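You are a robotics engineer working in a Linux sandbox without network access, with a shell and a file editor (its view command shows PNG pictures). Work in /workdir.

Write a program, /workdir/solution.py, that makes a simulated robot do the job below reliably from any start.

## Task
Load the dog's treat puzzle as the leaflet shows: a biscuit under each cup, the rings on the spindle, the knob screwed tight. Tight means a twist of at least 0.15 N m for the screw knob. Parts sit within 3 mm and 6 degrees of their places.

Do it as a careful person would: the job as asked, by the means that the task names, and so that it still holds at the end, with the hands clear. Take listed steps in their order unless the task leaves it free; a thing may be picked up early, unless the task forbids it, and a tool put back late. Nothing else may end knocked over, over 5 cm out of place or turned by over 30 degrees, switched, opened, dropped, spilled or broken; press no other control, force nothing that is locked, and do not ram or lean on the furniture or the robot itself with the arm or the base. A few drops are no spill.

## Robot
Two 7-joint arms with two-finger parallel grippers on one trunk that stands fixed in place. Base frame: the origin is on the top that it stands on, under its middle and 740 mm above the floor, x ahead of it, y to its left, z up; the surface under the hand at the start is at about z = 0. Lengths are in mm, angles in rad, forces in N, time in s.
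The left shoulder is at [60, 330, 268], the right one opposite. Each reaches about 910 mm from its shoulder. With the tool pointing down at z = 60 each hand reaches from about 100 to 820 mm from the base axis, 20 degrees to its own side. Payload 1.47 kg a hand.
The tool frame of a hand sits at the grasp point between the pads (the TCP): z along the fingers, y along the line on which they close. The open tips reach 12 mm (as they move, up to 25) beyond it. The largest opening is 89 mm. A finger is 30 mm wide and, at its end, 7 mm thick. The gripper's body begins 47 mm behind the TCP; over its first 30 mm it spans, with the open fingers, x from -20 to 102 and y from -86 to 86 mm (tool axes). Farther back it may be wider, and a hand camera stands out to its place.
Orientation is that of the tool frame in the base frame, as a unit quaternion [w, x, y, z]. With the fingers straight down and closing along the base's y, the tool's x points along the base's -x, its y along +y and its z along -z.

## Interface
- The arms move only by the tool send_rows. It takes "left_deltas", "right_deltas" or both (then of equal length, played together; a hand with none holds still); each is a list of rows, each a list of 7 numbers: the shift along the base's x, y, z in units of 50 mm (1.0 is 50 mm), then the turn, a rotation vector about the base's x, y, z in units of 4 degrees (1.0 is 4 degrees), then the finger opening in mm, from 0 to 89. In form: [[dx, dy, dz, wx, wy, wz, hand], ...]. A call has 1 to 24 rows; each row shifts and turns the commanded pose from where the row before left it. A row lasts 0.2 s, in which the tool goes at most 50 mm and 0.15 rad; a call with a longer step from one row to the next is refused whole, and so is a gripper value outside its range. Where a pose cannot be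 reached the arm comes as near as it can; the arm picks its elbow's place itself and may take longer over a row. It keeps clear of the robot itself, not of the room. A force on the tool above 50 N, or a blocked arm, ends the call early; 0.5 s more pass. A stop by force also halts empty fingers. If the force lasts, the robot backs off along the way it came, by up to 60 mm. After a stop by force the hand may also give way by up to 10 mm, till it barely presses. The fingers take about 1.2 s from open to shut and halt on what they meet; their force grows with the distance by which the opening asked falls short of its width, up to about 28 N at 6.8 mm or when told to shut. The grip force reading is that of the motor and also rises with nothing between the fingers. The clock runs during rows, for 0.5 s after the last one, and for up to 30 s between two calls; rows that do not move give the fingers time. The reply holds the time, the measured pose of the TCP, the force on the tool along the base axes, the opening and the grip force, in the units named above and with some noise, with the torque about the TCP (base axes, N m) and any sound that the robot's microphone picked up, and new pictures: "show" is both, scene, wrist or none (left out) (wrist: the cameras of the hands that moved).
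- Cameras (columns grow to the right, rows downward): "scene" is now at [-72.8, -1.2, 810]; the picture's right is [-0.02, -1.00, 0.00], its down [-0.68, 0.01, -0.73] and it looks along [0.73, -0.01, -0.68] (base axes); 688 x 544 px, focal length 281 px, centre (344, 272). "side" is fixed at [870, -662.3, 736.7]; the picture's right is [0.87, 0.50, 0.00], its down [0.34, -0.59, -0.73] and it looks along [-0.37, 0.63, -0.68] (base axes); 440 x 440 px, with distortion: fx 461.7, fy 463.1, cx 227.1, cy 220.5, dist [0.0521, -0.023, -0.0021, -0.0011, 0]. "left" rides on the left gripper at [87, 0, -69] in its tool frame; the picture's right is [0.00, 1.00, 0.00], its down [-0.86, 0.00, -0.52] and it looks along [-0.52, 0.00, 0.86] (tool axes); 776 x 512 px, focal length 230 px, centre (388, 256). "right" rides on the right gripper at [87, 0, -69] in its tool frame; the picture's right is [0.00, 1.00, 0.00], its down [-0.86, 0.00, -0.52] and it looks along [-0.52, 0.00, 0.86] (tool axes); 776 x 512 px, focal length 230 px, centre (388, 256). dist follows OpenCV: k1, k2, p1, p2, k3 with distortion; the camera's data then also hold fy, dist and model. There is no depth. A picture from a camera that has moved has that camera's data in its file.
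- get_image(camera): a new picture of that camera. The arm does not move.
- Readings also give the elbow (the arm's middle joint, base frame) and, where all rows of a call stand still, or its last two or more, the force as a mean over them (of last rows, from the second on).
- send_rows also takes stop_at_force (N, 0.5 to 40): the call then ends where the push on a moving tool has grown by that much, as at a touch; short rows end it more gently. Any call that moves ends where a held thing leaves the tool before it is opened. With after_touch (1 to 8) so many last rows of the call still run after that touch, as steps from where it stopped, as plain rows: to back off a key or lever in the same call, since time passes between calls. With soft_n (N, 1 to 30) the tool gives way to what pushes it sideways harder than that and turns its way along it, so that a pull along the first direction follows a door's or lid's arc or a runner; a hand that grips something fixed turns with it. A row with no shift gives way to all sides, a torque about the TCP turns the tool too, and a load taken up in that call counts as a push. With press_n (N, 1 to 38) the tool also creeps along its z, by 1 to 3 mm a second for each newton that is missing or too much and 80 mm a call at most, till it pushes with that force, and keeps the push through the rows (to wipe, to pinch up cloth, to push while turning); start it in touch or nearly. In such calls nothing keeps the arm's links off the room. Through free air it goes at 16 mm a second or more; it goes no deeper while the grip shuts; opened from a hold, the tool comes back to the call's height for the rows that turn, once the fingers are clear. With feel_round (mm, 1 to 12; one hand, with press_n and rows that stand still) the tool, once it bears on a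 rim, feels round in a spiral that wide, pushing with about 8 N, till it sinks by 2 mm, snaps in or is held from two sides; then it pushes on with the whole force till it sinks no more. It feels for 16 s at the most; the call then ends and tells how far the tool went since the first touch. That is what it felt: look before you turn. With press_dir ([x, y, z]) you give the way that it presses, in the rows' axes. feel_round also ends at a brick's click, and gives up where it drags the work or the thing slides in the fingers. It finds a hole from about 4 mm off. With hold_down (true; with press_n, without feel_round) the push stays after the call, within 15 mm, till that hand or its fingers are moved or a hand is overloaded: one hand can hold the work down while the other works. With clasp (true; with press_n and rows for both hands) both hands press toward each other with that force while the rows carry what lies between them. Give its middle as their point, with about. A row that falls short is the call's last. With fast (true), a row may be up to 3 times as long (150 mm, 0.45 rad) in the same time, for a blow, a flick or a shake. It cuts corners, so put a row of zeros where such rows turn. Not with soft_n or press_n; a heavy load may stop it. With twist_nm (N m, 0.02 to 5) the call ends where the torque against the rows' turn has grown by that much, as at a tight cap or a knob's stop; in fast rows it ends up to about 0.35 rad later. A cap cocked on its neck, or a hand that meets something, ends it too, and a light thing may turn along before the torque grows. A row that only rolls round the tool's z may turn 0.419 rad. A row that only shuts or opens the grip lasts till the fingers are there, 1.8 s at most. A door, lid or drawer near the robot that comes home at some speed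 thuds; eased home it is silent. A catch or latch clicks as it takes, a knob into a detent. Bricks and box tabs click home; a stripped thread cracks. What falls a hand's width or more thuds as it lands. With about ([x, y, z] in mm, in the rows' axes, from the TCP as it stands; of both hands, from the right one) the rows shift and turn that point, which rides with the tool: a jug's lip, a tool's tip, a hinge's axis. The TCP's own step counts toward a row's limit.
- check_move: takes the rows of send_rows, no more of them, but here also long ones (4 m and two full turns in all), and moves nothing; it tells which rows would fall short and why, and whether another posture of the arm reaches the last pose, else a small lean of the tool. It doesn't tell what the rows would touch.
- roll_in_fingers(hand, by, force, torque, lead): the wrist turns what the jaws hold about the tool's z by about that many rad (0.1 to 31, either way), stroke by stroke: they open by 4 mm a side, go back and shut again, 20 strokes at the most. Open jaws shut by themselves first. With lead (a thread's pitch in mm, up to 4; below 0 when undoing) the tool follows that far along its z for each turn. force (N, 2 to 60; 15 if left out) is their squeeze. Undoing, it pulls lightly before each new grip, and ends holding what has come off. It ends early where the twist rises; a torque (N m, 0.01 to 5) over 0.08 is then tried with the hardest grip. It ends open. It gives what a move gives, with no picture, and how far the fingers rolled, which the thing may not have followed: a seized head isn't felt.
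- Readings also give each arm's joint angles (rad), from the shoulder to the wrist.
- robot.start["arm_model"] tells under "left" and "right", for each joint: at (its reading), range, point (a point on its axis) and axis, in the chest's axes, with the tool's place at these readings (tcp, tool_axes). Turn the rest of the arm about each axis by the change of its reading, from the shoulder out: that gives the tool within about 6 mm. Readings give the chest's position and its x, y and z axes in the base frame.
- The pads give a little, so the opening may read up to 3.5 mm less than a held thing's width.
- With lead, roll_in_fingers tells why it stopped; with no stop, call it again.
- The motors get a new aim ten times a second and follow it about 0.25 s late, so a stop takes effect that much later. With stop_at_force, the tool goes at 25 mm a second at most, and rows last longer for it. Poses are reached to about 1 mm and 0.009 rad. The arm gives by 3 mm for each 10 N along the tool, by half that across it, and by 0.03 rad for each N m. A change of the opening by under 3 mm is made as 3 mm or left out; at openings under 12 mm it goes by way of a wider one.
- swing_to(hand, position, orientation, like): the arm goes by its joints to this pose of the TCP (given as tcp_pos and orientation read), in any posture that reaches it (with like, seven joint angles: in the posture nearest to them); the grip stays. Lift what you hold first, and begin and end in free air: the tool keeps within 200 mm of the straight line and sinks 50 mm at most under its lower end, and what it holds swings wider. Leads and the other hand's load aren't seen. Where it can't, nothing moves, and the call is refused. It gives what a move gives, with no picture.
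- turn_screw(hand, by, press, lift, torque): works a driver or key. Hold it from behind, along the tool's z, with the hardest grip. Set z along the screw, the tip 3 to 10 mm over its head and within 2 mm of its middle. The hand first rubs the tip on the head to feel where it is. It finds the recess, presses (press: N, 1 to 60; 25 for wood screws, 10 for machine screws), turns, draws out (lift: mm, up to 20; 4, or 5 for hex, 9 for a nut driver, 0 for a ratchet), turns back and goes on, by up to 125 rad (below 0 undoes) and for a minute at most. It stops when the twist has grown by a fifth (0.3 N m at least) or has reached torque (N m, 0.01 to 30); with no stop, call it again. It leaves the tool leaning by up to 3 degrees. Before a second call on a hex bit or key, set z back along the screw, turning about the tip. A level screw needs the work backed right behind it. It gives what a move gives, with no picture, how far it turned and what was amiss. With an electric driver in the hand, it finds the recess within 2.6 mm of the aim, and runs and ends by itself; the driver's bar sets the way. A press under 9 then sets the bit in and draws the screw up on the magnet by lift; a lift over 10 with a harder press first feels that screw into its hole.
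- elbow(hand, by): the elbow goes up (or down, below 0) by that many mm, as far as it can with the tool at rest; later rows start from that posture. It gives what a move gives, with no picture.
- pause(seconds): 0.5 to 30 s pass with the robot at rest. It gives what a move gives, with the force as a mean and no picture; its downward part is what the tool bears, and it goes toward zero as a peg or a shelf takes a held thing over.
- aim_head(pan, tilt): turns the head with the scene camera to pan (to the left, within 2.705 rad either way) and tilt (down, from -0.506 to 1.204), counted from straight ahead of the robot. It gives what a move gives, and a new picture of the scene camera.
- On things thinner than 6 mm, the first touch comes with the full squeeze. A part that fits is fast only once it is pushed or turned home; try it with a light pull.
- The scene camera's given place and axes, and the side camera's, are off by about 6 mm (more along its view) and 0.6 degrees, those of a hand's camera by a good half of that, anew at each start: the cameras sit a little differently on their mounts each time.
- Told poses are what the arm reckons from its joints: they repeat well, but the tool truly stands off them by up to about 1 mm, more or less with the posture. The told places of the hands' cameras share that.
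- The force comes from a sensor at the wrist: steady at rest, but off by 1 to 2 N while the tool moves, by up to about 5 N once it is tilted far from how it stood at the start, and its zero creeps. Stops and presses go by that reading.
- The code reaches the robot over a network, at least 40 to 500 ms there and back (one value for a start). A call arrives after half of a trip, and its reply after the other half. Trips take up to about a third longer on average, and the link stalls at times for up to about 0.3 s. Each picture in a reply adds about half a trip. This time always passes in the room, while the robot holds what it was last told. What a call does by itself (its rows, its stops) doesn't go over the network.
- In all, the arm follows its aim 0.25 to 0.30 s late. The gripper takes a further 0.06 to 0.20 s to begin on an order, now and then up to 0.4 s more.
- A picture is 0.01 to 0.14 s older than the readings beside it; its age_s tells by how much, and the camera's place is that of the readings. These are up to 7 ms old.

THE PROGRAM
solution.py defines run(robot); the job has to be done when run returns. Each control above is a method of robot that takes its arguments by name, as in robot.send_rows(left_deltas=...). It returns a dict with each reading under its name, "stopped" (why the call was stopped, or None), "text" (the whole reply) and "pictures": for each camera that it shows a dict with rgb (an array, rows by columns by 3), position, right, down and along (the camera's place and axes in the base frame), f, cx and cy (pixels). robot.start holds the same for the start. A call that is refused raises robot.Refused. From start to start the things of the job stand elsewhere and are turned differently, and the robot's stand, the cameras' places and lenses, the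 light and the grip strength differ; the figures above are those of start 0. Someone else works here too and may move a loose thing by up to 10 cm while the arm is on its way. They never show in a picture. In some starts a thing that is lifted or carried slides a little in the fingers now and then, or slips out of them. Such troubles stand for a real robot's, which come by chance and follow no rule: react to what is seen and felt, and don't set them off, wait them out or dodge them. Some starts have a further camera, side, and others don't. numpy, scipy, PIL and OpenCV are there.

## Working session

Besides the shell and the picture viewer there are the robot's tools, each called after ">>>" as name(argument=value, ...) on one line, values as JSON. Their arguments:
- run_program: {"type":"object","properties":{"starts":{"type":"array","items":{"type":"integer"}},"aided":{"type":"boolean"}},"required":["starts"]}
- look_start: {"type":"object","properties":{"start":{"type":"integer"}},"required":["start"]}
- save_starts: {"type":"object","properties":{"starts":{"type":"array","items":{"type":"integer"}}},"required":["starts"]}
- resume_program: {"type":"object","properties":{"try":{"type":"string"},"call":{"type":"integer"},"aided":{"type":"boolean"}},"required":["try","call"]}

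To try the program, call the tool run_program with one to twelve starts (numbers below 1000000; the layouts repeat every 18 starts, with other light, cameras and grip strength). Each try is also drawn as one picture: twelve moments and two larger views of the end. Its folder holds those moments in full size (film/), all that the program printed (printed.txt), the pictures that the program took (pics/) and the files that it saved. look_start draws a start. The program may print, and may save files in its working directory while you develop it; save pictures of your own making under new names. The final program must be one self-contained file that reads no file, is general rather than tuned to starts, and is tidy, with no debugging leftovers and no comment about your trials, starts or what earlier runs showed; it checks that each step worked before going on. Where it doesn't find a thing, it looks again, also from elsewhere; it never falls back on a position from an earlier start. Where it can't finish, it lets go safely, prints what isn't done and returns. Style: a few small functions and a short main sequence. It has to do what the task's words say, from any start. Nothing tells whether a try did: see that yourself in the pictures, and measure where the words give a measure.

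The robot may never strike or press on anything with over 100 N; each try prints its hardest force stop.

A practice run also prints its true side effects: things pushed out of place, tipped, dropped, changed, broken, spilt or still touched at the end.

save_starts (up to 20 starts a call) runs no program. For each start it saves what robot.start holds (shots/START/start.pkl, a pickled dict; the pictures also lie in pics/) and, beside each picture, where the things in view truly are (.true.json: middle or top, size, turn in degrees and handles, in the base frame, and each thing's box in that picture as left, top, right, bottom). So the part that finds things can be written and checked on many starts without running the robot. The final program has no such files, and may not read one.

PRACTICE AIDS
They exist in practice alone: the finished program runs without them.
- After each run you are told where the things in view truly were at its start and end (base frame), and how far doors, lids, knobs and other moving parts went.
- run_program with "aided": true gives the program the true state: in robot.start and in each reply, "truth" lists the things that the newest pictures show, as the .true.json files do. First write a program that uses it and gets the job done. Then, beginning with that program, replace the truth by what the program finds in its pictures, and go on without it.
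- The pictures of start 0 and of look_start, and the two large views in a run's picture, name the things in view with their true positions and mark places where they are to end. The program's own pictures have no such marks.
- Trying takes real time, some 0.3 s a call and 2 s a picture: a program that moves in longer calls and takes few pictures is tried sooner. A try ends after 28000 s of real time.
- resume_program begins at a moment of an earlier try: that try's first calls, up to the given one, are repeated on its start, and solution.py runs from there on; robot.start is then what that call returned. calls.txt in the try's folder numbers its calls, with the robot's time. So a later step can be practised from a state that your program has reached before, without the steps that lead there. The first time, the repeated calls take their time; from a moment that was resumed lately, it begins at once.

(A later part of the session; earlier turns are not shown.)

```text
  check v107 [-0.53 1.05 -0.24] [0.32 0.55 0.01] like 0.70

start 6: the program ran to its end; ended at 762 s after 336 calls; force stops 0; side effects: none; picture: runs/007_start6/film.png
truly, at the start (base frame, mm): puzzle board middle [476.0, -51.0, 46.0], turned 97.0 degrees; marrow biscuit middle [596.0, -429.0, 14.0], turned 116.0 degrees; red puzzle cup middle [500.0, 174.0, 28.0], turned 90.0 degrees; marrow biscuit middle [575.0, -384.0, 14.0], turned 116.0 degrees; yellow puzzle cup middle [500.0, 239.0, 28.0], turned 110.0 degrees; marrow biscuit middle [553.0, -339.0, 14.0], turned 116.0 degrees; green puzzle cup middle [500.0, 304.0, 28.0], turned 75.0 degrees; marrow biscuit middle [531.0, -294.0, 14.0], turned 116.0 degrees; blue puzzle cup middle [498.0, 368.0, 28.0], turned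 115.0 degrees; ring biscuit middle [516.0, -429.0, 10.0], turned 116.0 degrees; chew ring middle [576.0, 184.0, 10.0], turned 90.0 degrees; ring biscuit middle [482.0, -357.0, 10.0], turned 116.0 degrees; chew ring middle [576.0, 266.0, 10.0], turned 90.0 degrees; screw knob middle [576.0, 352.0, 18.0], turned 90.0 degrees; leaflet middle [245.0, 4.0, 133.0], turned 92.0 degrees; treat tray middle [528.0, -379.0, 7.0], turned 116.0 degrees
truly, at the end (base frame, mm): puzzle board middle [476.0, -49.0, 46.0], turned 97.0 degrees; marrow biscuit middle [506.0, 53.0, 31.0], turned 168.0 degrees; red puzzle cup middle [446.0, -151.0, 45.0], turned 52.0 degrees; marrow biscuit middle [445.0, -151.0, 31.0], turned 152.0 degrees; yellow puzzle cup middle [422.0, 42.0, 45.0], turned 97.0 degrees; marrow biscuit middle [424.0, 44.0, 31.0], turned 168.0 degrees; green puzzle cup middle [529.0, -142.0, 45.0], turned 38.0 degrees; marrow biscuit middle [528.0, -142.0, 31.0], turned 91.0 degrees; blue puzzle cup middle [504.0, 52.0, 45.0], turned 97.0 degrees; ring biscuit middle [476.0, -50.0, 57.0], turned 153.0 degrees; chew ring middle [475.0, -49.0, 45.0], turned 52.0 degrees; ring biscuit middle [476.0, -49.0, 33.0], turned 153.0 degrees; chew ring middle [476.0, -50.0, 69.0], turned 52.0 degrees; screw knob middle [476.0, -49.0, 89.0], turned 27.0 degrees; leaflet middle [245.0, 4.0, 133.0], turned 92.0 degrees; treat tray middle [528.0, -379.0, 7.0], turned 116.0 degrees
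 0.91 -0.35] tilt 0
   board v105 [477.16 -50.78 0.22] [-0.00 0.00 -0.01] like 0.79
   off [0.26 -0.48 0.68] [0.07 -0.01 -0.00]
   stop stopped in row 9 (left hand): the force on the tool changed by as much as was asked; the c [477.63 -51.73 87.37] (0.20 0.50 1.10)
  insert gap -0.34 [-0.27 0.74 0.34] (0.20 0.50 1.10) 49.90
   board v106 [477.16 -50.72 0.20] [-0.03 -0.00 0.01] like 0.75
  check v106 [0.17 -0.48 0.12] [0.04 -0.28 0.00] like 0.74
STEP screw knob (0 0 74.50) 0 t 572.30 541.90
   cand v107 screw knob [578.43 353.09 2.64] 0.63
  plan 0.01 left [190.00 0.00] gap 50.00
  pre v108 [578.43 352.67 4.14] [-0.00 -0.41 1.50] like 0.53
  grip 35.20 [-0.78 0.00 28.12] (0.00 0.20 0.30)
   held v109 [0.00 0.01 1.03] [-0.01 0.10 0.00] like 0.29 w 35.20 TRUE [-1.34 0.34 -0.31] tilt 0
   held v110 [0.00 -0.05 1.38] [-0.07 0.70 0.01] like 0.67 w 35.20 TRUE [-0.34 0.96 -0.43] tilt 0
   board v110 [477.33 -50.78 0.16] [-0.01 0.00 -0.00] like 0.82
   off [0.41 -0.32 -12.31] [0.29 -0.09 0.00]
   held v111 [0.00 0.01 1.43] [-0.16 0.79 0.03] like 0.64 w 35.20 TRUE [-0.49 0.99 -0.15] tilt 0
   board v111 [477.26 -50.87 0.22] [-0.01 -0.00 0.00] like 0.82
   off [0.21 -0.20 -0.52] [-0.21 -0.06 -0.00]
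   stop stopped in row 4 (left hand): the force on the tool changed by as much as was asked; the c [477.23 -50.73 113.27] (0.10 0.10 0.90)
  insert gap 10.42 [0.57 -0.54 -10.42] (0.10 0.10 0.90) 35.20
    ((puzzle board (476.00 -51.00 46.00) 97.00 0) (screw knob (476.00 -51.00 99.00) 37.00 0))
  roll [477.53 -50.03 108.27] (0.01 -0.02 -0.01) 53.10 None (fingers rolled: 19.024 strokes: 7)
    ((puzzle board (476.00 -50.00 46.00) 97.00 0) (screw knob (476.00 -50.00 94.00) 24.00 0))
  roll [477.23 -49.23 104.67] (-0.03 -0.03 0.00) 52.00 None (fingers rolled: 15.708 strokes: 6)
    ((puzzle board (476.00 -50.00 46.00) 97.00 0) (screw knob (476.00 -50.00 90.00) -158.00 0))
  roll [477.53 -49.23 103.77] (-0.02 -0.01 -0.01) 52.00 the twist at the wrist rose to the torque asked for (fingers rolled: 2.304 strokes: 3 stopped: the twist at the wrist rose to the torque asked for)
    ((puzzle board (476.00 -49.00 46.00) 97.00 0) (screw knob (476.00 -49.00 89.00) 28.00 0))
  shut (-0.13 0.10 0.01) (-0.60 2.30 1.70) 34.70
  twist 0 (-0.11 -0.03 0.39) (-0.50 0.10 0.00) 12.52
    ((puzzle board (476.00 -49.00 46.00) 97.00 0) (screw knob (476.00 -49.00 89.00) 28.00 0))
   board v112 [477.41 -48.86 0.28] [0.04 -0.01 0.04] like 0.71
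  check v112 [0.02 -0.06 -0.26] [1.06 0.03 0.00] like 0.66

start 7: the program ran to its end; ended at 133 s after 57 calls; force stops 0; side effects: none; picture: runs/007_start7/film.png
truly, at the start (base frame, mm): puzzle board middle [548.0, -98.0, 46.0], turned -10.0 degrees; marrow biscuit middle [622.0, -475.0, 14.0], turned 88.0 degrees; red puzzle cup middle [511.0, 128.0, 28.0], turned 88.0 degrees; marrow biscuit middle [624.0, -425.0, 14.0], turned 88.0 degrees; yellow puzzle cup middle [513.0, 192.0, 28.0], turned 108.0 degrees; marrow biscuit middle [626.0, -375.0, 14.0], turned 88.0 degrees; green puzzle cup middle [515.0, 257.0, 28.0], turned 73.0 degrees; marrow biscuit middle [628.0, -326.0, 14.0], turned 88.0 degrees; blue puzzle cup middle [516.0, 321.0, 28.0], turned 113.0 degrees; ring biscuit middle [551.0, -438.0, 10.0], turned 88.0 degrees; chew ring middle [587.0, 135.0, 10.0], turned 88.0 degrees; ring biscuit middle [554.0, -358.0, 10.0], turned 88.0 degrees; chew ring middle [590.0, 217.0, 10.0], turned 88.0 degrees; screw knob middle [593.0, 303.0, 18.0], turned 88.0 degrees; leaflet middle [265.0, -87.0, 133.0], turned 90.0 degrees; parts tray middle [554.0, 224.0, 7.0], turned 88.0 degrees
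truly, at the end (base frame, mm): puzzle board middle [548.0, -98.0, 46.0], turned -10.0 degrees; marrow biscuit middle [622.0, -475.0, 14.0], turned 88.0 degrees; red puzzle cup middle [511.0, 128.0, 28.0], turned 88.0 degrees; marrow biscuit middle [624.0, -425.0, 14.0], turned 88.0 degrees; yellow puzzle cup middle [513.0, 192.0, 28.0], turned 108.0 degrees; marrow biscuit middle [626.0, -375.0, 14.0], turned 88.0 degrees; green puzzle cup middle [515.0, 257.0, 28.0], turned 73.0 degrees; marrow biscuit middle [569.0, -306.0, 14.0], turned 86.0 degrees; blue puzzle cup middle [516.0, 321.0, 28.0], turned 113.0 degrees; ring biscuit middle [551.0, -438.0, 10.0], turned 88.0 degrees; chew ring middle [587.0, 135.0, 10.0], turned 88.0 degrees; ring biscuit middle [554.0, -358.0, 10.0], turned 88.0 degrees; chew ring middle [590.0, 217.0, 10.0], turned 88.0 degrees; screw knob middle [593.0, 303.0, 18.0], turned 88.0 degrees; leaflet middle [265.0, -87.0, 133.0], turned 90.0 degrees; parts tray middle [554.0, 224.0, 7.0], turned 88.0 degrees
85 1.71] 0.37
   cand v10 marrow biscuit [561.78 -434.71 1.98] 0.29
   cand v10 marrow biscuit [409.79 -148.48 20.82] 0.28
   cand v10 marrow biscuit [468.81 -157.00 21.16] 0.35
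   cand v10 marrow biscuit [305.07 -223.69 1.93] 0.30
   cand v10 ring biscuit [550.69 -437.59 2.87] 0.75
   cand v10 ring biscuit [553.54 -357.28 3.69] 0.68
STEP marrow biscuit (-98 42 20.60) 0 t 42.40 70.50
   cand v11 marrow biscuit [583.39 307.56 1.93] 0.25
   cand v12 marrow biscuit [554.40 -370.47 1.81] 0.27
   cand v12 marrow biscuit [552.08 -422.12 2.09] 0.29
   cand v12 marrow biscuit [329.54 -171.65 2.20] 0.34
   cand v12 marrow biscuit [409.80 -148.55 20.74] 0.30
   cand v12 marrow biscuit [307.95 -139.00 1.14] 0.37
   cand v12 marrow biscuit [469.29 -156.72 21.20] 0.36
   cand v12 marrow biscuit [305.20 -223.44 1.98] 0.29
   cand v13 marrow biscuit [461.43 -29.56 21.45] 0.39
   cand v13 marrow biscuit [299.38 -35.18 2.09] 0.41
   cand v13 marrow biscuit [595.60 288.96 1.46] 0.33
   cand v13 marrow biscuit [309.65 69.00 2.52] 0.30
   cand v13 marrow biscuit [322.39 13.00 3.46] 0.29
   cand v14 marrow biscuit [628.15 -326.87 1.59] 0.68
   cand v14 marrow biscuit [463.31 -43.15 21.09] 0.39
   cand v14 marrow biscuit [449.50 -121.02 21.29] 0.54
   cand v14 marrow biscuit [321.80 -131.73 1.34] 0.42
   cand v14 marrow biscuit [287.68 -226.06 3.09] 0.47
   cand v14 marrow biscuit [334.25 -186.23 1.17] 0.34
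   cand v14 marrow biscuit [553.23 -339.91 1.87] 0.34
   cand v14 marrow biscuit [423.82 -146.91 20.20] 0.34
   cand v15 marrow biscuit [627.19 -325.51 2.43] 0.61
   cand v15 marrow biscuit [622.97 -371.77 2.09] 0.40
  plan 0.11 right [170.00 0.00] gap 34.75
  pre v16 [627.32 -325.49 3.61] [0.13 0.02 1.17] like 0.00
TROUBLE the marrow biscuit is not where it was
STEP marrow biscuit (-98 42 20.60) 1 t 90.30 106.30
   cand v17 marrow biscuit [447.13 -120.08 23.16] 0.42
  plan 2.68 right [210.00 0.00] gap 5.63
  pre v18 [447.20 -120.04 23.79] [0.07 0.04 0.63] like 0.24
TROUBLE the marrow biscuit is not where it was
STEP marrow biscuit (-98 42 20.60) 2 t 90.30 116.50
   cand v19 marrow biscuit [310.00 -251.45 2.38] 0.33
   cand v19 marrow biscuit [333.38 -180.01 2.23] 0.26
   cand v19 marrow biscuit [291.29 -212.57 2.88] 0.30
   cand v20 marrow biscuit [623.72 -371.25 2.36] 0.37
   cand v21 marrow biscuit [446.60 -119.80 23.05] 0.43
  plan 2.81 right [200.00 0.00] gap 5.53
  pre v22 [446.67 -119.77 23.73] [0.06 0.04 0.67] like 0.22
TROUBLE the marrow biscuit is not where it was

start 8: the program ran to its end; ended at 288 s after 157 calls; force stops 0; side effects: marrow roll2 broken; marrow roll3 broken; picture: runs/007_start8/film.png
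truly, at the start (base frame, mm): puzzle board middle [484.0, -45.0, 46.0], turned 24.0 degrees; marrow biscuit middle [549.0, -411.0, 14.0], turned 93.0 degrees; red puzzle cup middle [480.0, 177.0, 28.0], turned 88.0 degrees; marrow biscuit middle [546.0, -361.0, 14.0], turned 93.0 degrees; yellow puzzle cup middle [482.0, 242.0, 28.0], turned 108.0 degrees; marrow biscuit middle [543.0, -311.0, 14.0], turned 93.0 degrees; green puzzle cup middle [484.0, 307.0, 28.0], turned 73.0 degrees; marrow biscuit middle [540.0, -261.0, 14.0], turned 93.0 degrees; blue puzzle cup middle [484.0, 371.0, 28.0], turned 113.0 degrees; ring biscuit middle [475.0, -380.0, 10.0], turned 93.0 degrees; chew ring middle [556.0, 184.0, 10.0], turned 88.0 degrees; ring biscuit middle [470.0, -301.0, 10.0], turned 93.0 degrees; chew ring middle [559.0, 266.0, 10.0], turned 88.0 degrees; screw knob middle [561.0, 352.0, 18.0], turned 88.0 degrees; leaflet middle [193.0, -66.0, 133.0], turned 92.0 degrees; parts tray middle [523.0, 273.0, 7.0], turned 88.0 degrees
truly, at the end (base frame, mm): puzzle board middle [484.0, -45.0, 46.0], turned 24.0 degrees; marrow biscuit middle [413.0, -122.0, 31.0], turned 125.0 degrees; red puzzle cup middle [480.0, 177.0, 28.0], turned 88.0 degrees; marrow biscuit middle [556.0, 32.0, 31.0], turned 133.0 degrees; yellow puzzle cup middle [482.0, 242.0, 28.0], turned 108.0 degrees; marrow biscuit middle [410.0, -124.0, 51.0], turned 126.0 degrees; green puzzle cup middle [484.0, 307.0, 28.0], turned 73.0 degrees; marrow biscuit middle [376.0, -46.0, 31.0], turned 133.0 degrees; blue puzzle cup middle [484.0, 371.0, 28.0], turned 113.0 degrees; ring biscuit middle [475.0, -380.0, 10.0], turned 93.0 degrees; chew ring middle [556.0, 184.0, 10.0], turned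 88.0 degrees; ring biscuit middle [470.0, -301.0, 10.0], turned 93.0 degrees; chew ring middle [559.0, 266.0, 10.0], turned 88.0 degrees; screw knob middle [561.0, 352.0, 18.0], turned 88.0 degrees; leaflet middle [193.0, -66.0, 133.0], turned 92.0 degrees; treat tray middle [505.0, -339.0, 7.0], turned 93.0 degrees
[0.39 -0.05 0.00]
   stop stopped in row 3 (right hand): the force on the tool changed by as much as was asked; the  [410.83 -122.71 75.83] (-0.10 -0.10 1.00)
   held v44 [0.00 -0.01 0.22] [0.00 0.35 -0.00] like 0.35 w 16.70 TRUE [-1.59 -0.25 0.12] tilt 1
   board v44 [483.90 -44.48 -0.10] [0.04 -0.08 0.00] like 0.82
   off [-0.08 -0.22 -11.77] [-0.12 -0.02 0.00]
   stop stopped in row 2 (right hand): the force on the tool changed by as much as was asked; the  [411.33 -122.51 75.83] (-0.10 0.00 0.90)
   held v45 [-0.00 -0.03 0.21] [-0.00 0.36 -0.00] like 0.36 w 16.70 TRUE [-0.88 0.33 0.33] tilt 1
   board v45 [483.66 -44.41 0.05] [0.03 -0.04 0.01] like 0.81
   off [0.61 -0.35 -11.77] [-0.11 -0.03 -0.00]
   stop stopped in row 2 (right hand): the force on the tool changed by as much as was asked; the  [412.03 -123.21 75.43] (-0.20 0.00 1.20)
   stop stopped in row 2 (right hand): the force on the tool changed by as much as was asked; the  [411.63 -123.01 75.33] (-0.20 0.10 1.70)
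  insert gap 20.25 [-0.58 0.07 -20.25] (-0.20 0.10 1.70) 16.70
TROUBLE the marrow biscuit does not go in
   TRUTH marrow biscuit (411.00 -123.00 54.00) 133.00 1
STEP marrow biscuit (-98 -42 20.60) 2 t 41.50 253.30
   cand v46 marrow biscuit [565.48 345.21 2.01] 0.27
   cand v47 marrow biscuit [480.61 -392.22 1.60] 0.31
   cand v47 marrow biscuit [471.77 -365.26 1.66] 0.31
   cand v47 marrow biscuit [459.12 -304.84 1.75] 0.28
   cand v47 marrow biscuit [477.99 -291.03 1.99] 0.30
   cand v47 marrow biscuit [386.27 -161.59 20.48] 0.34
   cand v47 marrow biscuit [447.05 -145.27 20.89] 0.39
   cand v47 marrow biscuit [376.33 -139.21 20.37] 0.29
   cand v48 marrow biscuit [413.07 -124.30 20.97] 0.41
   cand v48 marrow biscuit [573.34 73.53 20.74] 0.29
   cand v48 marrow biscuit [362.77 -16.74 20.23] 0.29
   cand v48 marrow biscuit [526.36 56.70 20.37] 0.31
   cand v48 marrow biscuit [478.95 -12.85 20.56] 0.28
   cand v48 marrow biscuit [449.31 -115.79 20.77] 0.28
   cand v49 marrow biscuit [399.97 -123.67 21.12] 0.64
   cand v49 marrow biscuit [473.05 -296.23 1.38] 0.41
   cand v49 marrow biscuit [431.35 -151.08 20.38] 0.32
   cand v49 marrow biscuit [368.60 -102.73 20.52] 0.33
   cand v50 marrow biscuit [405.73 -124.84 21.17] 0.49
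   cand v50 marrow biscuit [429.44 -146.40 20.42] 0.26
   cand v50 marrow biscuit [373.65 -121.75 20.53] 0.27
  plan 4.96 right [180.00 0.00] gap 3.67
  pre v51 [405.66 -124.90 21.03] [-0.08 -0.06 -0.14] like 0.28
TROUBLE the marrow biscuit is not where it was

start 9: the program ran to its end; ended at 492 s after 277 calls; force stops 0; side effects: none; picture: runs/007_start9/film.png
truly, at the start (base frame, mm): puzzle board middle [473.0, -93.0, 46.0], turned 171.0 degrees; marrow biscuit middle [532.0, -428.0, 14.0], turned 93.0 degrees; red puzzle cup middle [426.0, 89.0, 24.0], turned 172.0 degrees; marrow biscuit middle [529.0, -378.0, 14.0], turned 93.0 degrees; yellow puzzle cup middle [467.0, 241.0, 28.0], turned 114.0 degrees; marrow biscuit middle [526.0, -329.0, 14.0], turned 93.0 degrees; green puzzle cup middle [462.0, 306.0, 28.0], turned 79.0 degrees; marrow biscuit middle [523.0, -279.0, 14.0], turned 93.0 degrees; blue puzzle cup middle [455.0, 369.0, 28.0], turned 119.0 degrees; ring biscuit middle [458.0, -398.0, 10.0], turned 93.0 degrees; chew ring middle [456.0, 163.0, 10.0], turned 8.0 degrees; ring biscuit middle [453.0, -318.0, 10.0], turned 93.0 degrees; chew ring middle [541.0, 273.0, 10.0], turned 94.0 degrees; screw knob middle [535.0, 359.0, 18.0], turned 94.0 degrees; treat tray middle [487.0, -356.0, 7.0], turned 93.0 degrees; leaflet middle [197.0, -62.0, 133.0], turned 89.0 degrees
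truly, at the end (base frame, mm): puzzle board middle [473.0, -93.0, 46.0], turned 171.0 degrees; marrow biscuit middle [369.0, -120.0, 31.0], turned -171.0 degrees; red puzzle cup middle [564.0, -150.0, 45.0], turned 133.0 degrees; marrow biscuit middle [383.0, -36.0, 31.0], turned 144.0 degrees; yellow puzzle cup middle [369.0, -118.0, 45.0], turned 81.0 degrees; marrow biscuit middle [577.0, -67.0, 31.0], turned 119.0 degrees; green puzzle cup middle [576.0, -67.0, 45.0], turned 51.0 degrees; marrow biscuit middle [564.0, -149.0, 31.0], turned 99.0 degrees; blue puzzle cup middle [382.0, -35.0, 45.0], turned 27.0 degrees; ring biscuit middle [458.0, -398.0, 10.0], turned 93.0 degrees; chew ring middle [475.0, -88.0, 102.0], turned 27.0 degrees; ring biscuit middle [474.0, -93.0, 33.0], turned 112.0 degrees; chew ring middle [474.0, -92.0, 45.0], turned 29.0 degrees; screw knob middle [373.0, 137.0, 27.0], turned 147.0 degrees; parts tray middle [423.0, 16.0, 60.0], turned 142.0 degrees; treat tray middle [487.0, -356.0, 7.0], turned 93.0 degrees
0.11 0.01] like 0.59
   off [0.54 1.69 -8.54] [0.23 -0.23 0.00]
   stop stopped in row 3 (left hand): the force on the tool changed by as much as was asked; the c [472.61 -95.12 127.89] (0.30 2.60 5.60)
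   held v82 [-0.01 -0.38 0.56] [-0.13 4.23 0.17] like 0.40 w 46.10 TRUE [-3.34 -2.29 1.32] tilt 8
   board v82 [473.42 -93.84 0.34] [-0.02 0.11 0.02] like 0.61
   off [0.81 2.04 -6.92] [0.28 0.24 -0.00]
   stop stopped in row 2 (left hand): the force on the tool changed by as much as was asked; the c [472.91 -95.02 128.69] (-0.10 2.30 6.00)
   stop stopped in row 3 (left hand): the force on the tool changed by as much as was asked; the c [473.31 -94.72 130.09] (1.00 1.70 5.60)
  insert gap 65.37 [0.32 0.98 -65.37] (1.00 1.70 5.60) 46.10
   held v83 [-0.00 -0.12 0.48] [-0.05 3.26 0.06] like 0.46 w 46.10 TRUE [-3.32 -1.79 2.07] tilt 7
   board v83 [473.82 -93.72 0.36] [-0.03 0.13 -0.02] like 0.61
   off [-0.20 0.02 -12.60] [-0.34 0.01 -0.00]
   stop stopped in row 4 (left hand): the force on the tool changed by as much as was asked; the c [473.31 -94.72 131.39] (0.30 1.90 5.00)
   held v84 [-0.00 0.21 0.38] [0.03 3.10 -0.00] like 0.43 w 46.10 TRUE [-3.62 -1.66 1.41] tilt 6
   board v84 [473.53 -93.83 0.36] [-0.02 0.11 0.01] like 0.60
   off [0.04 0.65 -11.00] [0.67 -0.40 -0.00]
   stop stopped in row 3 (left hand): the force on the tool changed by as much as was asked; the c [472.91 -94.62 130.39] (-0.10 2.60 5.10)
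   held v85 [-0.01 0.14 0.47] [0.00 3.99 0.02] like 0.43 w 46.10 TRUE [-3.57 -1.92 1.63] tilt 7
   board v85 [473.60 -93.97 0.47] [-0.03 0.13 -0.01] like 0.62
   off [0.54 0.91 -10.09] [0.01 0.15 0.00]
   stop stopped in row 3 (left hand): the force on the tool changed by as much as was asked; the c [472.61 -96.12 128.49] (0.60 2.00 5.50)
   stop stopped in row 3 (left hand): the force on the tool changed by as much as was asked; the c [472.51 -97.02 128.79] (0.50 1.50 5.50)
  insert gap 63.95 [1.31 3.15 -63.95] (0.50 1.50 5.50) 46.10
TROUBLE the chew ring does not go in
   TRUTH chew ring (472.00 -92.00 111.00) 35.00 7
   TRUTH screw knob (369.00 140.00 48.00) 148.00 14
   TRUTH parts tray (423.00 18.00 69.00) 143.00 14
STEP chew ring (0 0 38.50) 2 t 473.40 373.50
   cand v88 chew ring [458.53 -129.69 20.59] 0.28
   cand v89 chew ring [439.45 -75.75 19.95] 0.30
TROUBLE no chew ring is to be seen
   TRUTH chew ring (475.00 -88.00 102.00) 27.00 20
   TRUTH screw knob (373.00 137.00 27.00) 147.00 20
   TRUTH parts tray (423.00 16.00 60.00) 142.00 20

start 10: the program ran to its end; ended at 777 s after 300 calls; force stops 0; side effects: none; picture: runs/007_start10/film.png
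truly, at the start (base frame, mm): puzzle board middle [425.0, -61.0, 46.0], turned 95.0 degrees; marrow biscuit middle [512.0, -430.0, 14.0], turned 91.0 degrees; red puzzle cup middle [450.0, 174.0, 28.0], turned 90.0 degrees; marrow biscuit middle [511.0, -380.0, 14.0], turned 91.0 degrees; yellow puzzle cup middle [450.0, 239.0, 28.0], turned 110.0 degrees; marrow biscuit middle [510.0, -330.0, 14.0], turned 91.0 degrees; green puzzle cup middle [450.0, 304.0, 28.0], turned 75.0 degrees; marrow biscuit middle [510.0, -280.0, 14.0], turned 91.0 degrees; blue puzzle cup middle [448.0, 368.0, 28.0], turned 115.0 degrees; ring biscuit middle [439.0, -396.0, 10.0], turned 91.0 degrees; chew ring middle [526.0, 184.0, 10.0], turned 90.0 degrees; ring biscuit middle [438.0, -316.0, 10.0], turned 91.0 degrees; chew ring middle [526.0, 266.0, 10.0], turned 90.0 degrees; screw knob middle [526.0, 352.0, 18.0], turned 90.0 degrees; treat tray middle [471.0, -355.0, 7.0], turned 91.0 degrees; leaflet middle [212.0, -34.0, 133.0], turned 89.0 degrees
truly, at the end (base frame, mm): puzzle board middle [425.0, -60.0, 46.0], turned 95.0 degrees; marrow biscuit middle [374.0, 33.0, 31.0], turned 156.0 degrees; red puzzle cup middle [392.0, -161.0, 45.0], turned 65.0 degrees; marrow biscuit middle [475.0, -153.0, 31.0], turned 111.0 degrees; yellow puzzle cup middle [374.0, 34.0, 45.0], turned 95.0 degrees; marrow biscuit middle [458.0, 41.0, 31.0], turned 156.0 degrees; green puzzle cup middle [475.0, -153.0, 45.0], turned 35.0 degrees; marrow biscuit middle [391.0, -161.0, 31.0], turned 111.0 degrees; blue puzzle cup middle [455.0, 42.0, 45.0], turned 95.0 degrees; ring biscuit middle [425.0, -60.0, 57.0], turned 140.0 degrees; chew ring middle [424.0, -60.0, 69.0], turned 78.0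 degrees; ring biscuit middle [424.0, -60.0, 33.0], turned 126.0 degrees; chew ring middle [425.0, -60.0, 45.0], turned 63.0 degrees; screw knob middle [425.0, -60.0, 89.0], turned 103.0 degrees; leaflet middle [212.0, -34.0, 133.0], turned 89.0 degrees; treat tray middle [471.0, -355.0, 7.0], turned 91.0 degrees
held v94 [-0.01 -0.24 -0.16] [-0.01 0.30 0.00] like 0.58 w 36.10 TRUE [0.59 0.35 -1.15] tilt 0
   held v95 [0.00 -0.22 0.22] [-0.05 0.78 0.01] like 0.55 w 36.10 TRUE [0.86 0.18 -1.36] tilt 1
   board v95 [424.68 -59.84 0.19] [-0.01 0.01 0.01] like 0.86
   off [0.26 0.39 -13.35] [0.49 0.08 -0.00]
   held v96 [0.00 -0.20 0.17] [-0.03 0.70 0.01] like 0.56 w 36.10 TRUE [1.30 0.27 -0.85] tilt 0
   board v96 [424.58 -59.84 0.02] [0.01 0.02 -0.01] like 0.85
   off [-0.54 0.22 -0.04] [-0.47 0.09 -0.00]
   stop stopped in row 4 (left hand): the force on the tool changed by as much as was asked; the c [424.69 -60.04 115.31] (-2.90 3.60 0.70)
  insert gap 14.19 [0.28 -0.03 -14.19] (-2.90 3.60 0.70) 36.10
   held v97 [-0.00 -0.19 -0.47] [-0.01 0.52 0.00] like 0.57 w 36.10 TRUE [1.26 -0.05 -1.03] tilt 0
   board v97 [424.20 -59.24 0.25] [-0.00 0.01 0.07] like 0.84
   off [-0.76 1.00 2.38] [0.00 0.11 -0.00]
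   held v98 [-0.01 -0.19 -0.53] [0.00 0.44 0.00] like 0.56 w 36.10 TRUE [0.71 0.54 -1.13] tilt 0
   board v98 [424.13 -59.27 0.27] [-0.01 0.01 -0.01] like 0.85
   off [0.37 -0.13 -0.51] [0.01 0.11 -0.00]
   stop stopped in row 5 (left hand): the force on the tool changed by as much as was asked; the c [424.29 -59.54 110.71] (0.40 0.20 0.10)
  insert gap 9.34 [0.21 0.06 -9.34] (0.40 0.20 0.10) 36.10
    ((puzzle board (425.00 -60.00 46.00) 95.00 0) (screw knob (425.00 -60.00 99.00) 110.00 0))
  roll [424.49 -59.24 105.31] (-0.07 0.05 0.01) 54.10 None (fingers rolled: 18.5 strokes: 7)
    ((puzzle board (425.00 -60.00 46.00) 95.00 0) (screw knob (425.00 -60.00 94.00) 130.00 0))
  roll [424.09 -59.34 101.21] (-0.08 0.01 0.02) 54.10 None (fingers rolled: 16.406 strokes: 6)
    ((puzzle board (425.00 -60.00 46.00) 95.00 0) (screw knob (425.00 -60.00 90.00) -90.00 0))
  roll [424.59 -59.04 100.81] (-0.05 0.03 0.02) 54.10 the twist at the wrist rose to the torque asked for (fingers rolled: 2.304 strokes: 3 stopped: the twist at the wrist rose to the torque asked for)
    ((puzzle board (425.00 -60.00 46.00) 95.00 0) (screw knob (425.00 -60.00 89.00) 108.00 0))
  shut (-0.04 0.02 0.01) (0.00 0.80 0.70) 34.70
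  twist 0 (-0.17 0.02 0.15) (-0.20 0.40 0.00) 3.44
  twist 1 (-0.20 -0.06 0.27) (-0.30 -0.10 0.40) 1.49
  twist 2 (0.02 0.03 0.29) (-0.50 0.10 1.00) -0.34
    ((puzzle board (425.00 -60.00 46.00) 95.00 0) (screw knob (425.00 -60.00 89.00) 104.00 0))
   board v99 [424.39 -58.80 -0.32] [0.12 -0.04 -0.06] like 0.77
  check v99 [-0.05 -0.03 -0.11] [0.40 0.32 0.00] like 0.74

start 11: the program ran to its end; ended at 504 s after 268 calls; force stops 0; side effects: puzzle tray is still touched; picture: runs/007_start11/film.png
truly, at the start (base frame, mm): puzzle board middle [488.0, -106.0, 46.0], turned 83.0 degrees; marrow biscuit middle [585.0, -482.0, 14.0], turned 94.0 degrees; red puzzle cup middle [501.0, 127.0, 28.0], turned 91.0 degrees; marrow biscuit middle [582.0, -432.0, 14.0], turned 94.0 degrees; yellow puzzle cup middle [499.0, 192.0, 28.0], turned 111.0 degrees; marrow biscuit middle [578.0, -382.0, 14.0], turned 94.0 degrees; green puzzle cup middle [498.0, 257.0, 28.0], turned 76.0 degrees; marrow biscuit middle [575.0, -332.0, 14.0], turned 94.0 degrees; blue puzzle cup middle [494.0, 321.0, 28.0], turned 116.0 degrees; ring biscuit middle [511.0, -452.0, 10.0], turned 94.0 degrees; chew ring middle [592.0, 130.0, 10.0], turned 15.0 degrees; ring biscuit middle [505.0, -372.0, 10.0], turned 94.0 degrees; chew ring middle [574.0, 221.0, 10.0], turned 91.0 degrees; screw knob middle [572.0, 307.0, 18.0], turned 91.0 degrees; parts tray middle [538.0, 226.0, 7.0], turned 91.0 degrees; treat tray middle [540.0, -410.0, 7.0], turned 94.0 degrees
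truly, at the end (base frame, mm): puzzle board middle [488.0, -106.0, 46.0], turned 83.0 degrees; marrow biscuit middle [540.0, -13.0, 31.0], turned 147.0 degrees; red puzzle cup middle [434.0, -199.0, 45.0], turned 39.0 degrees; marrow biscuit middle [518.0, -208.0, 31.0], turned 118.0 degrees; yellow puzzle cup middle [457.0, -4.0, 45.0], turned 83.0 degrees; marrow biscuit middle [457.0, -4.0, 31.0], turned 147.0 degrees; green puzzle cup middle [517.0, -208.0, 45.0], turned 24.0 degrees; marrow biscuit middle [435.0, -198.0, 31.0], turned 132.0 degrees; blue puzzle cup middle [538.0, -13.0, 45.0], turned 84.0 degrees; ring biscuit middle [489.0, -106.0, 33.0], turned 133.0 degrees; chew ring middle [593.0, 130.0, 10.0], turned 15.0 degrees; ring biscuit middle [488.0, -106.0, 57.0], turned 132.0 degrees; chew ring middle [488.0, -106.0, 45.0], turned 69.0 degrees; screw knob middle [573.0, 306.0, 18.0], turned 92.0 degrees; parts tray middle [539.0, 225.0, 7.0], turned 92.0 degrees; treat tray middle [540.0, -410.0, 7.0], turned 94.0 degrees
 0.10 0.92] (-0.10 0.60 2.10) 49.20
   board v74 [486.86 -106.64 0.39] [-0.08 0.06 0.00] like 0.83
  check v74 [0.13 -0.37 0.23] [0.16 -0.14 0.00] like 0.85
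STEP ring biscuit (0 0 50.50) 0 t 412.60 376.40
   cand v75 ring biscuit [505.33 -372.66 3.60] 0.82
  plan 0.00 right [170.00 0.00] gap 50.00
  pre v76 [505.40 -372.50 4.02] [0.07 0.16 0.43] like 0.79
  grip 39.20 [-0.11 0.00 25.92] (0.30 -0.20 0.30)
   held v77 [-0.01 -0.12 -0.35] [0.00 1.72 -0.00] like 0.45 w 39.20 TRUE [-1.03 -0.69 -0.10] tilt 0
   held v78 [-0.00 0.05 0.58] [0.05 1.90 -0.02] like 0.51 w 39.20 TRUE [-0.34 -0.45 0.23] tilt 0
   board v78 [487.30 -106.18 -0.19] [0.02 0.04 -0.46] like 0.80
   off [0.72 0.10 -12.32] [-0.18 -0.28 0.00]
   held v79 [-0.00 0.03 0.61] [0.05 1.90 -0.02] like 0.50 w 39.20 TRUE [-0.46 -0.83 0.06] tilt 0
   board v79 [487.65 -106.40 -0.26] [0.03 0.04 0.02] like 0.81
   off [-0.06 0.10 -0.23] [-0.05 0.14 0.00]
   stop stopped in row 12 (right hand): the force on the tool changed by as much as was asked; the [487.23 -105.64 76.84] (0.00 -0.10 0.70)
  insert gap 0.68 [0.51 -0.77 -0.68] (0.00 -0.10 0.70) 39.20
   board v80 [487.37 -106.52 -0.20] [-0.00 0.03 0.01] like 0.77
  check v80 [-0.35 -0.35 -0.24] [-0.08 0.57 0.00] like 0.82
STEP chew ring (0 0 62.50) 0 t 417.40 447.80
   cand v81 chew ring [588.09 128.66 2.24] 0.36
   cand v83 chew ring [591.20 129.81 3.20] 0.84
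   cand v84 chew ring [590.88 129.58 3.44] 0.88
  plan 0.72 left [160.00 0.00] gap 41.23
  pre v85 [590.85 129.44 3.67] [-0.03 -0.14 0.24] like 0.86
   stop stopped in row 6 (left hand): the force on the tool changed by as much as was asked; the c [591.22 129.30 33.00] (0.20 0.50 0.90)
TROUBLE the fingers met something beside the chew ring
STEP chew ring (0 0 62.50) 1 t 477.80 459.80
   cand v86 chew ring [591.18 129.59 3.47] 0.87
  plan 0.78 left [160.00 0.00] gap 41.29
  pre v87 [591.16 129.45 3.63] [-0.02 -0.14 0.16] like 0.85
   stop stopped in row 6 (left hand): the force on the tool changed by as much as was asked; the c [591.82 129.70 33.40] (0.40 1.40 1.50)
TROUBLE the fingers met something beside the chew ring
STEP chew ring (0 0 62.50) 2 t 491.00 459.80
   cand v88 chew ring [592.06 129.42 3.55] 0.87
  plan 0.71 left [160.00 0.00] gap 41.32
  pre v89 [592.05 129.32 3.96] [-0.01 -0.10 0.41] like 0.86
   stop stopped in row 6 (left hand): the force on the tool changed by as much as was asked; the c [592.52 129.00 33.40] (0.20 1.20 1.10)
TROUBLE the fingers met something beside the chew ring

start 12: the program ran to its end; ended at 395 s after 194 calls; force stops 0; side effects: none; picture: runs/007_start12/film.png
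truly, at the start (base frame, mm): puzzle board middle [543.0, -84.0, 46.0], turned 21.0 degrees; marrow biscuit middle [593.0, -481.0, 14.0], turned 79.0 degrees; red puzzle cup middle [511.0, 125.0, 28.0], turned 91.0 degrees; marrow biscuit middle [603.0, -432.0, 14.0], turned 79.0 degrees; yellow puzzle cup middle [510.0, 190.0, 28.0], turned 111.0 degrees; marrow biscuit middle [612.0, -383.0, 14.0], turned 79.0 degrees; green puzzle cup middle [510.0, 255.0, 28.0], turned 76.0 degrees; marrow biscuit middle [622.0, -334.0, 14.0], turned 79.0 degrees; blue puzzle cup middle [507.0, 319.0, 28.0], turned 116.0 degrees; ring biscuit middle [529.0, -433.0, 10.0], turned 79.0 degrees; chew ring middle [587.0, 136.0, 10.0], turned 91.0 degrees; ring biscuit middle [544.0, -355.0, 10.0], turned 79.0 degrees; chew ring middle [586.0, 218.0, 10.0], turned 91.0 degrees; screw knob middle [585.0, 304.0, 18.0], turned 91.0 degrees; leaflet middle [253.0, -143.0, 133.0], turned 91.0 degrees; parts tray middle [550.0, 223.0, 7.0], turned 91.0 degrees
truly, at the end (base frame, mm): puzzle board middle [543.0, -84.0, 46.0], turned 21.0 degrees; marrow biscuit middle [436.0, -80.0, 31.0], turned 130.0 degrees; red puzzle cup middle [511.0, 125.0, 28.0], turned 91.0 degrees; marrow biscuit middle [466.0, -158.0, 31.0], turned 115.0 degrees; yellow puzzle cup middle [510.0, 190.0, 28.0], turned 111.0 degrees; marrow biscuit middle [612.0, -383.0, 14.0], turned 79.0 degrees; green puzzle cup middle [510.0, 255.0, 28.0], turned 76.0 degrees; marrow biscuit middle [620.0, -10.0, 31.0], turned 116.0 degrees; blue puzzle cup middle [507.0, 319.0, 28.0], turned 116.0 degrees; ring biscuit middle [529.0, -433.0, 10.0], turned 79.0 degrees; chew ring middle [587.0, 136.0, 10.0], turned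 91.0 degrees; ring biscuit middle [544.0, -355.0, 10.0], turned 79.0 degrees; chew ring middle [586.0, 218.0, 10.0], turned 91.0 degrees; screw knob middle [585.0, 304.0, 18.0], turned 91.0 degrees; leaflet middle [244.0, -140.0, 133.0], turned 93.0 degrees; treat tray middle [568.0, -400.0, 7.0], turned 79.0 degrees
37 1.16] 0.43
   cand v57 marrow biscuit [452.73 -191.80 20.25] 0.26
   cand v57 marrow biscuit [555.02 -338.54 1.27] 0.28
   cand v57 marrow biscuit [295.53 -30.28 2.45] 0.33
   cand v58 marrow biscuit [304.65 -181.41 1.62] 0.32
   cand v58 marrow biscuit [326.28 -212.39 2.45] 0.30
TROUBLE no marrow biscuit is to be seen
STEP marrow biscuit (98 -42 20.60) 1 t 336.40 342.80
   cand v59 marrow biscuit [577.49 308.96 2.01] 0.28
   cand v60 marrow biscuit [437.34 -192.77 20.36] 0.31
   cand v60 marrow biscuit [537.68 -340.21 1.45] 0.34
   cand v60 marrow biscuit [518.37 -438.58 1.66] 0.26
   cand v60 marrow biscuit [317.25 -185.73 0.60] 0.36
   cand v60 marrow biscuit [299.36 -163.42 2.03] 0.42
   cand v60 marrow biscuit [541.09 -436.76 1.80] 0.25
   cand v60 marrow biscuit [312.75 -225.67 2.84] 0.31
   cand v61 marrow biscuit [291.25 -48.05 1.62] 0.30
   cand v61 marrow biscuit [404.14 -56.65 20.35] 0.28
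   cand v61 marrow biscuit [289.79 -107.96 1.60] 0.28
   cand v61 marrow biscuit [295.45 10.77 1.05] 0.29
   cand v61 marrow biscuit [582.70 290.41 2.06] 0.40
   cand v61 marrow biscuit [484.76 -127.26 20.72] 0.27
   cand v62 marrow biscuit [295.34 -251.07 3.01] 0.36
   cand v62 marrow biscuit [300.87 -188.16 1.08] 0.40
   cand v62 marrow biscuit [555.26 -338.59 1.28] 0.32
   cand v62 marrow biscuit [295.03 -30.21 2.74] 0.29
TROUBLE no marrow biscuit is to be seen
STEP marrow biscuit (98 -42 20.60) 2 t 362.80 367.60
   cand v63 marrow biscuit [577.96 305.86 1.95] 0.30
   cand v64 marrow biscuit [437.61 -192.14 20.57] 0.28
   cand v64 marrow biscuit [532.62 -344.78 1.86] 0.33
   cand v64 marrow biscuit [300.55 -163.65 2.69] 0.41
   cand v64 marrow biscuit [318.85 -185.89 1.12] 0.37
   cand v64 marrow biscuit [518.19 -437.44 1.96] 0.27
   cand v65 marrow biscuit [291.18 -48.04 1.65] 0.30
   cand v65 marrow biscuit [404.37 -56.55 20.33] 0.33
   cand v65 marrow biscuit [290.07 -107.89 1.58] 0.28
   cand v65 marrow biscuit [295.43 10.70 1.06] 0.30
   cand v65 marrow biscuit [582.58 290.21 1.88] 0.35
   cand v66 marrow biscuit [297.63 -252.59 2.49] 0.31
   cand v66 marrow biscuit [300.75 -188.15 1.09] 0.43
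   cand v66 marrow biscuit [452.33 -191.66 20.38] 0.27
   cand v66 marrow biscuit [555.08 -338.65 1.28] 0.31
   cand v66 marrow biscuit [295.56 -30.29 2.42] 0.33
   cand v66 marrow biscuit [322.48 -215.51 3.32] 0.27
   cand v67 marrow biscuit [304.47 -181.45 1.72] 0.32
   cand v67 marrow biscuit [326.24 -212.37 2.48] 0.31
TROUBLE no marrow biscuit is to be seen
```

```bash
cd /workdir; for s in 1 3 8; do echo == $s; grep -E "STEP|grip|TROUBLE|insert|left the|check" runs/007_start$s/printed.txt | cut -c1-110 | head -32; done; grep -l "left the tool" runs/007*/printed.txt; python3 - <<'EOF'
import re,glob
for f in sorted(glob.glob('/workdir/runs/007*/printed.txt')):
    kind=None;out=[]
    for l in open(f):
        if l.startswith('STEP'): kind=l.split()[1]; out.append(kind[:2]+':')
        if l.startswith('  grip'): out.append(l.split()[1])
    print(f.split('/')[3],' '.join(out))
EOF
```

```text
== 1
STEP marrow biscuit (-98 42 20.60) 0 t 41.00 70.10
TROUBLE the marrow biscuit is not where it was
STEP marrow biscuit (-98 42 20.60) 1 t 41.00 81.00
  grip 17.90 [-0.48 0.00 35.56] (0.20 0.90 0.50)
  insert gap -0.45 [0.16 -1.06 0.45] (-0.50 0.20 3.90) 17.30
  check v18 [0.25 0.36 -0.23] [-1.59 -1.11 -0.00] like 0.62
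STEP marrow biscuit (98 42 20.60) 0 t 41.00 111.80
  grip 17.30 [0.37 0.00 34.67] (0.60 0.20 0.50)
  insert gap 2.70 [0.58 -0.09 -2.70] (0.20 0.60 0.50) 16.80
  insert gap 2.89 [-0.63 0.43 -2.89] (0.00 0.40 0.80) 16.80
  insert gap 2.62 [-0.22 0.18 -2.62] (0.40 0.40 0.80) 16.80
TROUBLE the marrow biscuit does not go in
STEP marrow biscuit (98 42 20.60) 1 t 41.00 158.20
  grip 17.90 [0.35 0.00 35.29] (0.50 0.50 0.40)
  insert gap 19.84 [-0.42 0.73 -19.84] (0.90 0.70 1.60) 17.60
  insert gap 19.67 [-0.42 -0.49 -19.67] (0.70 0.50 2.20) 17.60
  insert gap 19.39 [0.42 0.40 -19.39] (1.00 0.40 2.10) 17.60
TROUBLE the marrow biscuit does not go in
STEP marrow biscuit (98 42 20.60) 2 t 41.00 218.30
  grip 16.80 [0.27 0.00 35.43] (0.60 0.70 -0.30)
  insert gap 40.94 [-0.77 0.23 -40.94] (0.60 0.90 3.10) 16.00
  insert gap 41.30 [0.22 -0.35 -41.30] (1.20 0.70 2.30) 16.00
  insert gap 40.94 [-0.58 -0.67 -40.94] (0.80 0.90 2.70) 16.00
TROUBLE the marrow biscuit does not go in
== 3
STEP marrow biscuit (-98 42 20.60) 0 t 43.60 73.10
  grip 16.70 [-0.19 0.00 35.14] (0.10 0.10 0.30)
  insert gap 0.29 [-1.12 -0.30 -0.29] (0.00 0.00 0.70) 16.50
  check v16 [0.52 -0.64 0.04] [-1.60 -1.49 0.00] like 0.58
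STEP marrow biscuit (98 42 20.60) 0 t 43.60 106.20
TROUBLE the marrow biscuit is not where it was
STEP marrow biscuit (98 42 20.60) 1 t 43.60 117.80
  grip 16.70 [-0.13 0.00 35.47] (0.20 0.40 0.60)
  insert gap 0.40 [-0.30 -0.03 -0.40] (0.10 -0.20 1.20) 16.50
  check v24 [0.62 -0.59 -0.04] [-0.82 -2.11 0.01] like 0.52
STEP marrow biscuit (-98 -42 20.60) 0 t 43.60 149.60
  grip 17.60 [-0.39 0.00 35.13] (0.10 0.00 0.20)
  insert gap 1.38 [0.63 -0.82 -1.38] (-0.20 0.10 0.90) 17.20
  check v30 [-1.16 -0.65 -0.09] [-1.75 -0.58 -0.01] like 0.60
STEP marrow biscuit (98 -42 20.60) 0 t 43.60 186.30
  grip 18.70 [-0.13 0.00 35.32] (0.00 0.00 0.20)
  insert gap 0.87 [-0.60 -0.44 -0.87] (0.10 -0.10 0.50) 18.50
  check v39 [0.70 -0.46 0.08] [0.34 0.00 -0.00] like 0.63
STEP red cup (-98 42 20.60) 0 t 198.40 232.60
  grip 19.60 [-0.05 0.00 55.94] (-0.60 0.20 0.70)
  insert gap -0.37 [-0.16 0.19 0.37] (-0.80 0.50 3.00) 19.60
  check v45 [0.57 -0.60 0.06] [-0.56 -0.52 0.00] like 0.76
STEP yellow cup (98 42 20.60) 0 t 268.80 236.00
  grip 20.00 [-0.01 0.00 55.40] (-0.30 0.10 0.50)
  insert gap 0.18 [-0.48 0.19 -0.18] (-0.50 -0.10 0.70) 20.00
  check v51 [1.22 -0.68 0.21] [-0.99 -0.46 0.10] like 0.72
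STEP green cup (-98 -42 20.60) 0 t 302.90 236.00
  grip 20.00 [-0.42 0.00 55.43] (-0.60 -0.30 0.20)
  insert gap 0.30 [-0.53 0.00 -0.30] (-0.50 -0.10 0.50) 20.00
  check v57 [1.16 -0.35 0.35] [-0.18 -0.86 -0.17] like 0.74
STEP blue cup (98 -42 20.60) 0 t 335.40 236.00
  grip 19.60 [0.27 0.00 56.59] (-0.30 -0.50 0.20)
== 8
STEP marrow biscuit (-98 42 20.60) 0 t 41.50 70.20
  grip 17.60 [-0.13 0.00 35.29] (-0.10 0.00 0.50)
  insert gap 0.58 [0.34 -0.56 -0.58] (0.00 0.10 0.50) 16.70
  check v17 [-0.72 -0.83 -0.21] [-1.77 -0.53 0.00] like 0.55
STEP marrow biscuit (98 42 20.60) 0 t 41.50 105.10
  grip 18.40 [0.15 0.00 34.94] (-0.20 0.10 -0.10)
  insert gap 0.15 [0.15 0.86 -0.15] (0.00 0.10 0.40) 18.00
  check v24 [-0.45 -1.42 -0.11] [-0.38 -0.30 -0.00] like 0.58
STEP marrow biscuit (-98 -42 20.60) 0 t 41.50 142.90
  grip 18.00 [-0.65 0.00 35.12] (-0.20 0.30 0.20)
  insert gap 3.10 [-0.41 -0.30 -3.10] (-0.30 0.10 0.60) 17.60
  insert gap 2.71 [0.27 -0.73 -2.71] (-0.30 0.00 0.50) 17.60
  insert gap 3.08 [0.15 -0.30 -3.08] (-0.10 0.20 0.40) 17.60
TROUBLE the marrow biscuit does not go in
STEP marrow biscuit (-98 -42 20.60) 1 t 41.50 191.20
  grip 17.30 [0.37 0.00 34.52] (-0.10 0.00 0.00)
  insert gap 20.74 [0.43 0.18 -20.74] (-0.30 0.60 1.70) 16.70
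  insert gap 20.85 [0.20 0.28 -20.85] (-0.20 0.40 1.20) 16.70
  insert gap 20.25 [-0.58 0.07 -20.25] (-0.20 0.10 1.70) 16.70
TROUBLE the marrow biscuit does not go in
STEP marrow biscuit (-98 -42 20.60) 2 t 41.50 253.30
TROUBLE the marrow biscuit is not where it was
007_start0 ma: 18.00 ma: 19.60 ma: 19.20 ma: 19.20 re: 19.60 ye: 20.00 gr: 20.00 bl: 20.00 ri: 39.60 ch: 46.80 ri: 39.60 ch: 46.80 sc: 35.60
007_start1 ma: ma: 17.90 ma: 17.30 ma: 17.90 ma: 16.80
007_start10 ma: 19.10 ma: 19.10 ma: 18.40 ma: 18.40 re: 19.60 ye: 19.60 gr: 19.60 bl: bl: 19.60 ri: 40.70 ch: 46.50 ri: 40.00 ch: 46.70 sc: 36.10
007_start11 ma: 18.00 ma: 18.00 ma: 17.60 ma: 18.80 re: 19.60 ye: 19.60 gr: 19.60 bl: 19.60 ri: 38.80 ch: 45.60 ri: 39.20 ch: ch: ch:
007_start12 ma: 19.30 ma: ma: 19.30 ma: ma: ma: 18.70 ma: ma: ma:
007_start3 ma: 16.70 ma: ma: 16.70 ma: 17.60 ma: 18.70 re: 19.60 ye: 20.00 gr: 20.00 bl: 19.60 ri: 39.20 ch: 46.40 ri: 38.10 ri: 36.30 ri: 36.10
007_start4 ma: 18.80 ma: 17.60 ma: 17.20 ma: 18.80 re: 19.60 ye: 20.00 gr: 20.00 bl: 19.60 ri: 39.20 ch: 46.40 ri: 39.60 ch: ch: ch:
007_start5 ma: ma: 19.10 ma: ma: 19.10 ma: 18.50 ma: 19.10 re: 19.50 ye: 19.90 gr: 19.90 bl: 19.50 ri: 38.90 ch: 46.80 ri: 40.70 ch: 46.80 sc: 35.90
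007_start6 ma: 18.90 ma: ma: 18.40 ma: 19.10 ma: ma: ma: 19.10 re: 19.60 ye: 19.60 gr: 19.60 bl: 19.60 ri: 40.50 ch: 46.70 ri: 40.00 ch: 47.10 sc: 35.20
007_start7 ma: ma: ma:
007_start8 ma: 17.60 ma: 18.40 ma: 18.00 ma: 17.30 ma:
007_start9 ma: 18.40 ma: 19.20 ma: 18.40 ma: 18.40 re: 19.60 ye: 20.10 gr: 19.60 bl: 20.10 ri: 40.50 ch: 46.40 ch: 48.80 ch:
```

```bash
cd /workdir && sed -n 25,60p runs/007_start3/calls.txt | cut -c1-200; grep -n "" runs/007_start3/calls.txt | tail -32 | cut -c1-160
```

```text
25 75.9 s send_rows
26 78.6 s send_rows
27 82.9 s send_rows
28 83.7 s send_rows
29 85.0 s send_rows
30 87.0 s send_rows
31 88.5 s send_rows
32 89.4 s send_rows
33 93.1 s send_rows
34 94.0 s send_rows
35 95.3 s send_rows
36 100.0 s send_rows
37 100.8 s send_rows
38 103.0 s send_rows
39 104.3 s send_rows
40 105.3 s send_rows
41 106.2 s send_rows
42 109.7 s send_rows
43 110.6 s send_rows
44 112.6 s send_rows
45 116.9 s send_rows
46 117.8 s send_rows
47 118.3 s get_image
48 120.2 s send_rows
49 121.1 s send_rows
50 122.9 s send_rows
51 127.2 s send_rows
52 128.1 s send_rows
53 129.3 s send_rows
54 131.2 s send_rows
55 132.7 s send_rows
56 133.5 s send_rows
57 136.6 s send_rows
58 137.5 s send_rows
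59 138.8 s send_rows
60 143.4 s send_rows
237:237 472.1 s send_rows
238:238 472.5 s get_image
239:239 473.9 s send_rows
240:240 475.3 s send_rows
241:241 477.0 s send_rows
242:242 478.6 s send_rows
243:243 480.2 s send_rows
244:244 482.0 s send_rows
245:245 483.5 s send_rows
246:246 484.4 s send_rows
247:247 486.2 s send_rows
248:248 487.1 s send_rows
249:249 489.0 s send_rows
250:250 493.6 s send_rows
251:251 494.5 s send_rows
252:252 495.8 s send_rows
253:253 497.6 s send_rows
254:254 499.6 s send_rows
255:255 500.9 s send_rows
256:256 502.2 s send_rows
257:257 502.3 s get_image
258:258 503.8 s send_rows
259:259 504.7 s send_rows
260:260 506.8 s send_rows
261:261 511.6 s send_rows
262:262 512.5 s send_rows
263:263 513.7 s send_rows
264:264 515.6 s send_rows
265:265 517.1 s send_rows
266:266 518.8 s send_rows
267:267 520.0 s send_rows
268:268 520.2 s get_image
```

```bash
cd /workdir && cat > solution.py <<'EOF'
def run(robot):
    print(robot.start['right_tcp_pos'], robot.start['right_width'])
    def o(w, n=1):
        r = robot.send_rows(right_deltas=[[0,0,0,0,0,0,w]]*n)
        return r
    for w in (23,22,21,20.5,20,19.7,19.4,19,18.5,18,17,20.5,20,19.5):
        o(27)
        r = o(w); a=(r['right_width'], r['right_grasp_force'])
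        r = robot.pause(seconds=1); b=(r['right_width'], r['right_grasp_force'])
        r = robot.pause(seconds=3); c=(r['right_width'], r['right_grasp_force'])
        print(w, a, b, c)
    o(27); o(21)
    for w in (20.5,20,19.5,19):
        r = o(w); print('small', w, r['right_width'], r['right_grasp_force'], r['text'].split('head pan')[1].split('\n')[1:])
    o(34)
EOF
```

```text
(no output)
```

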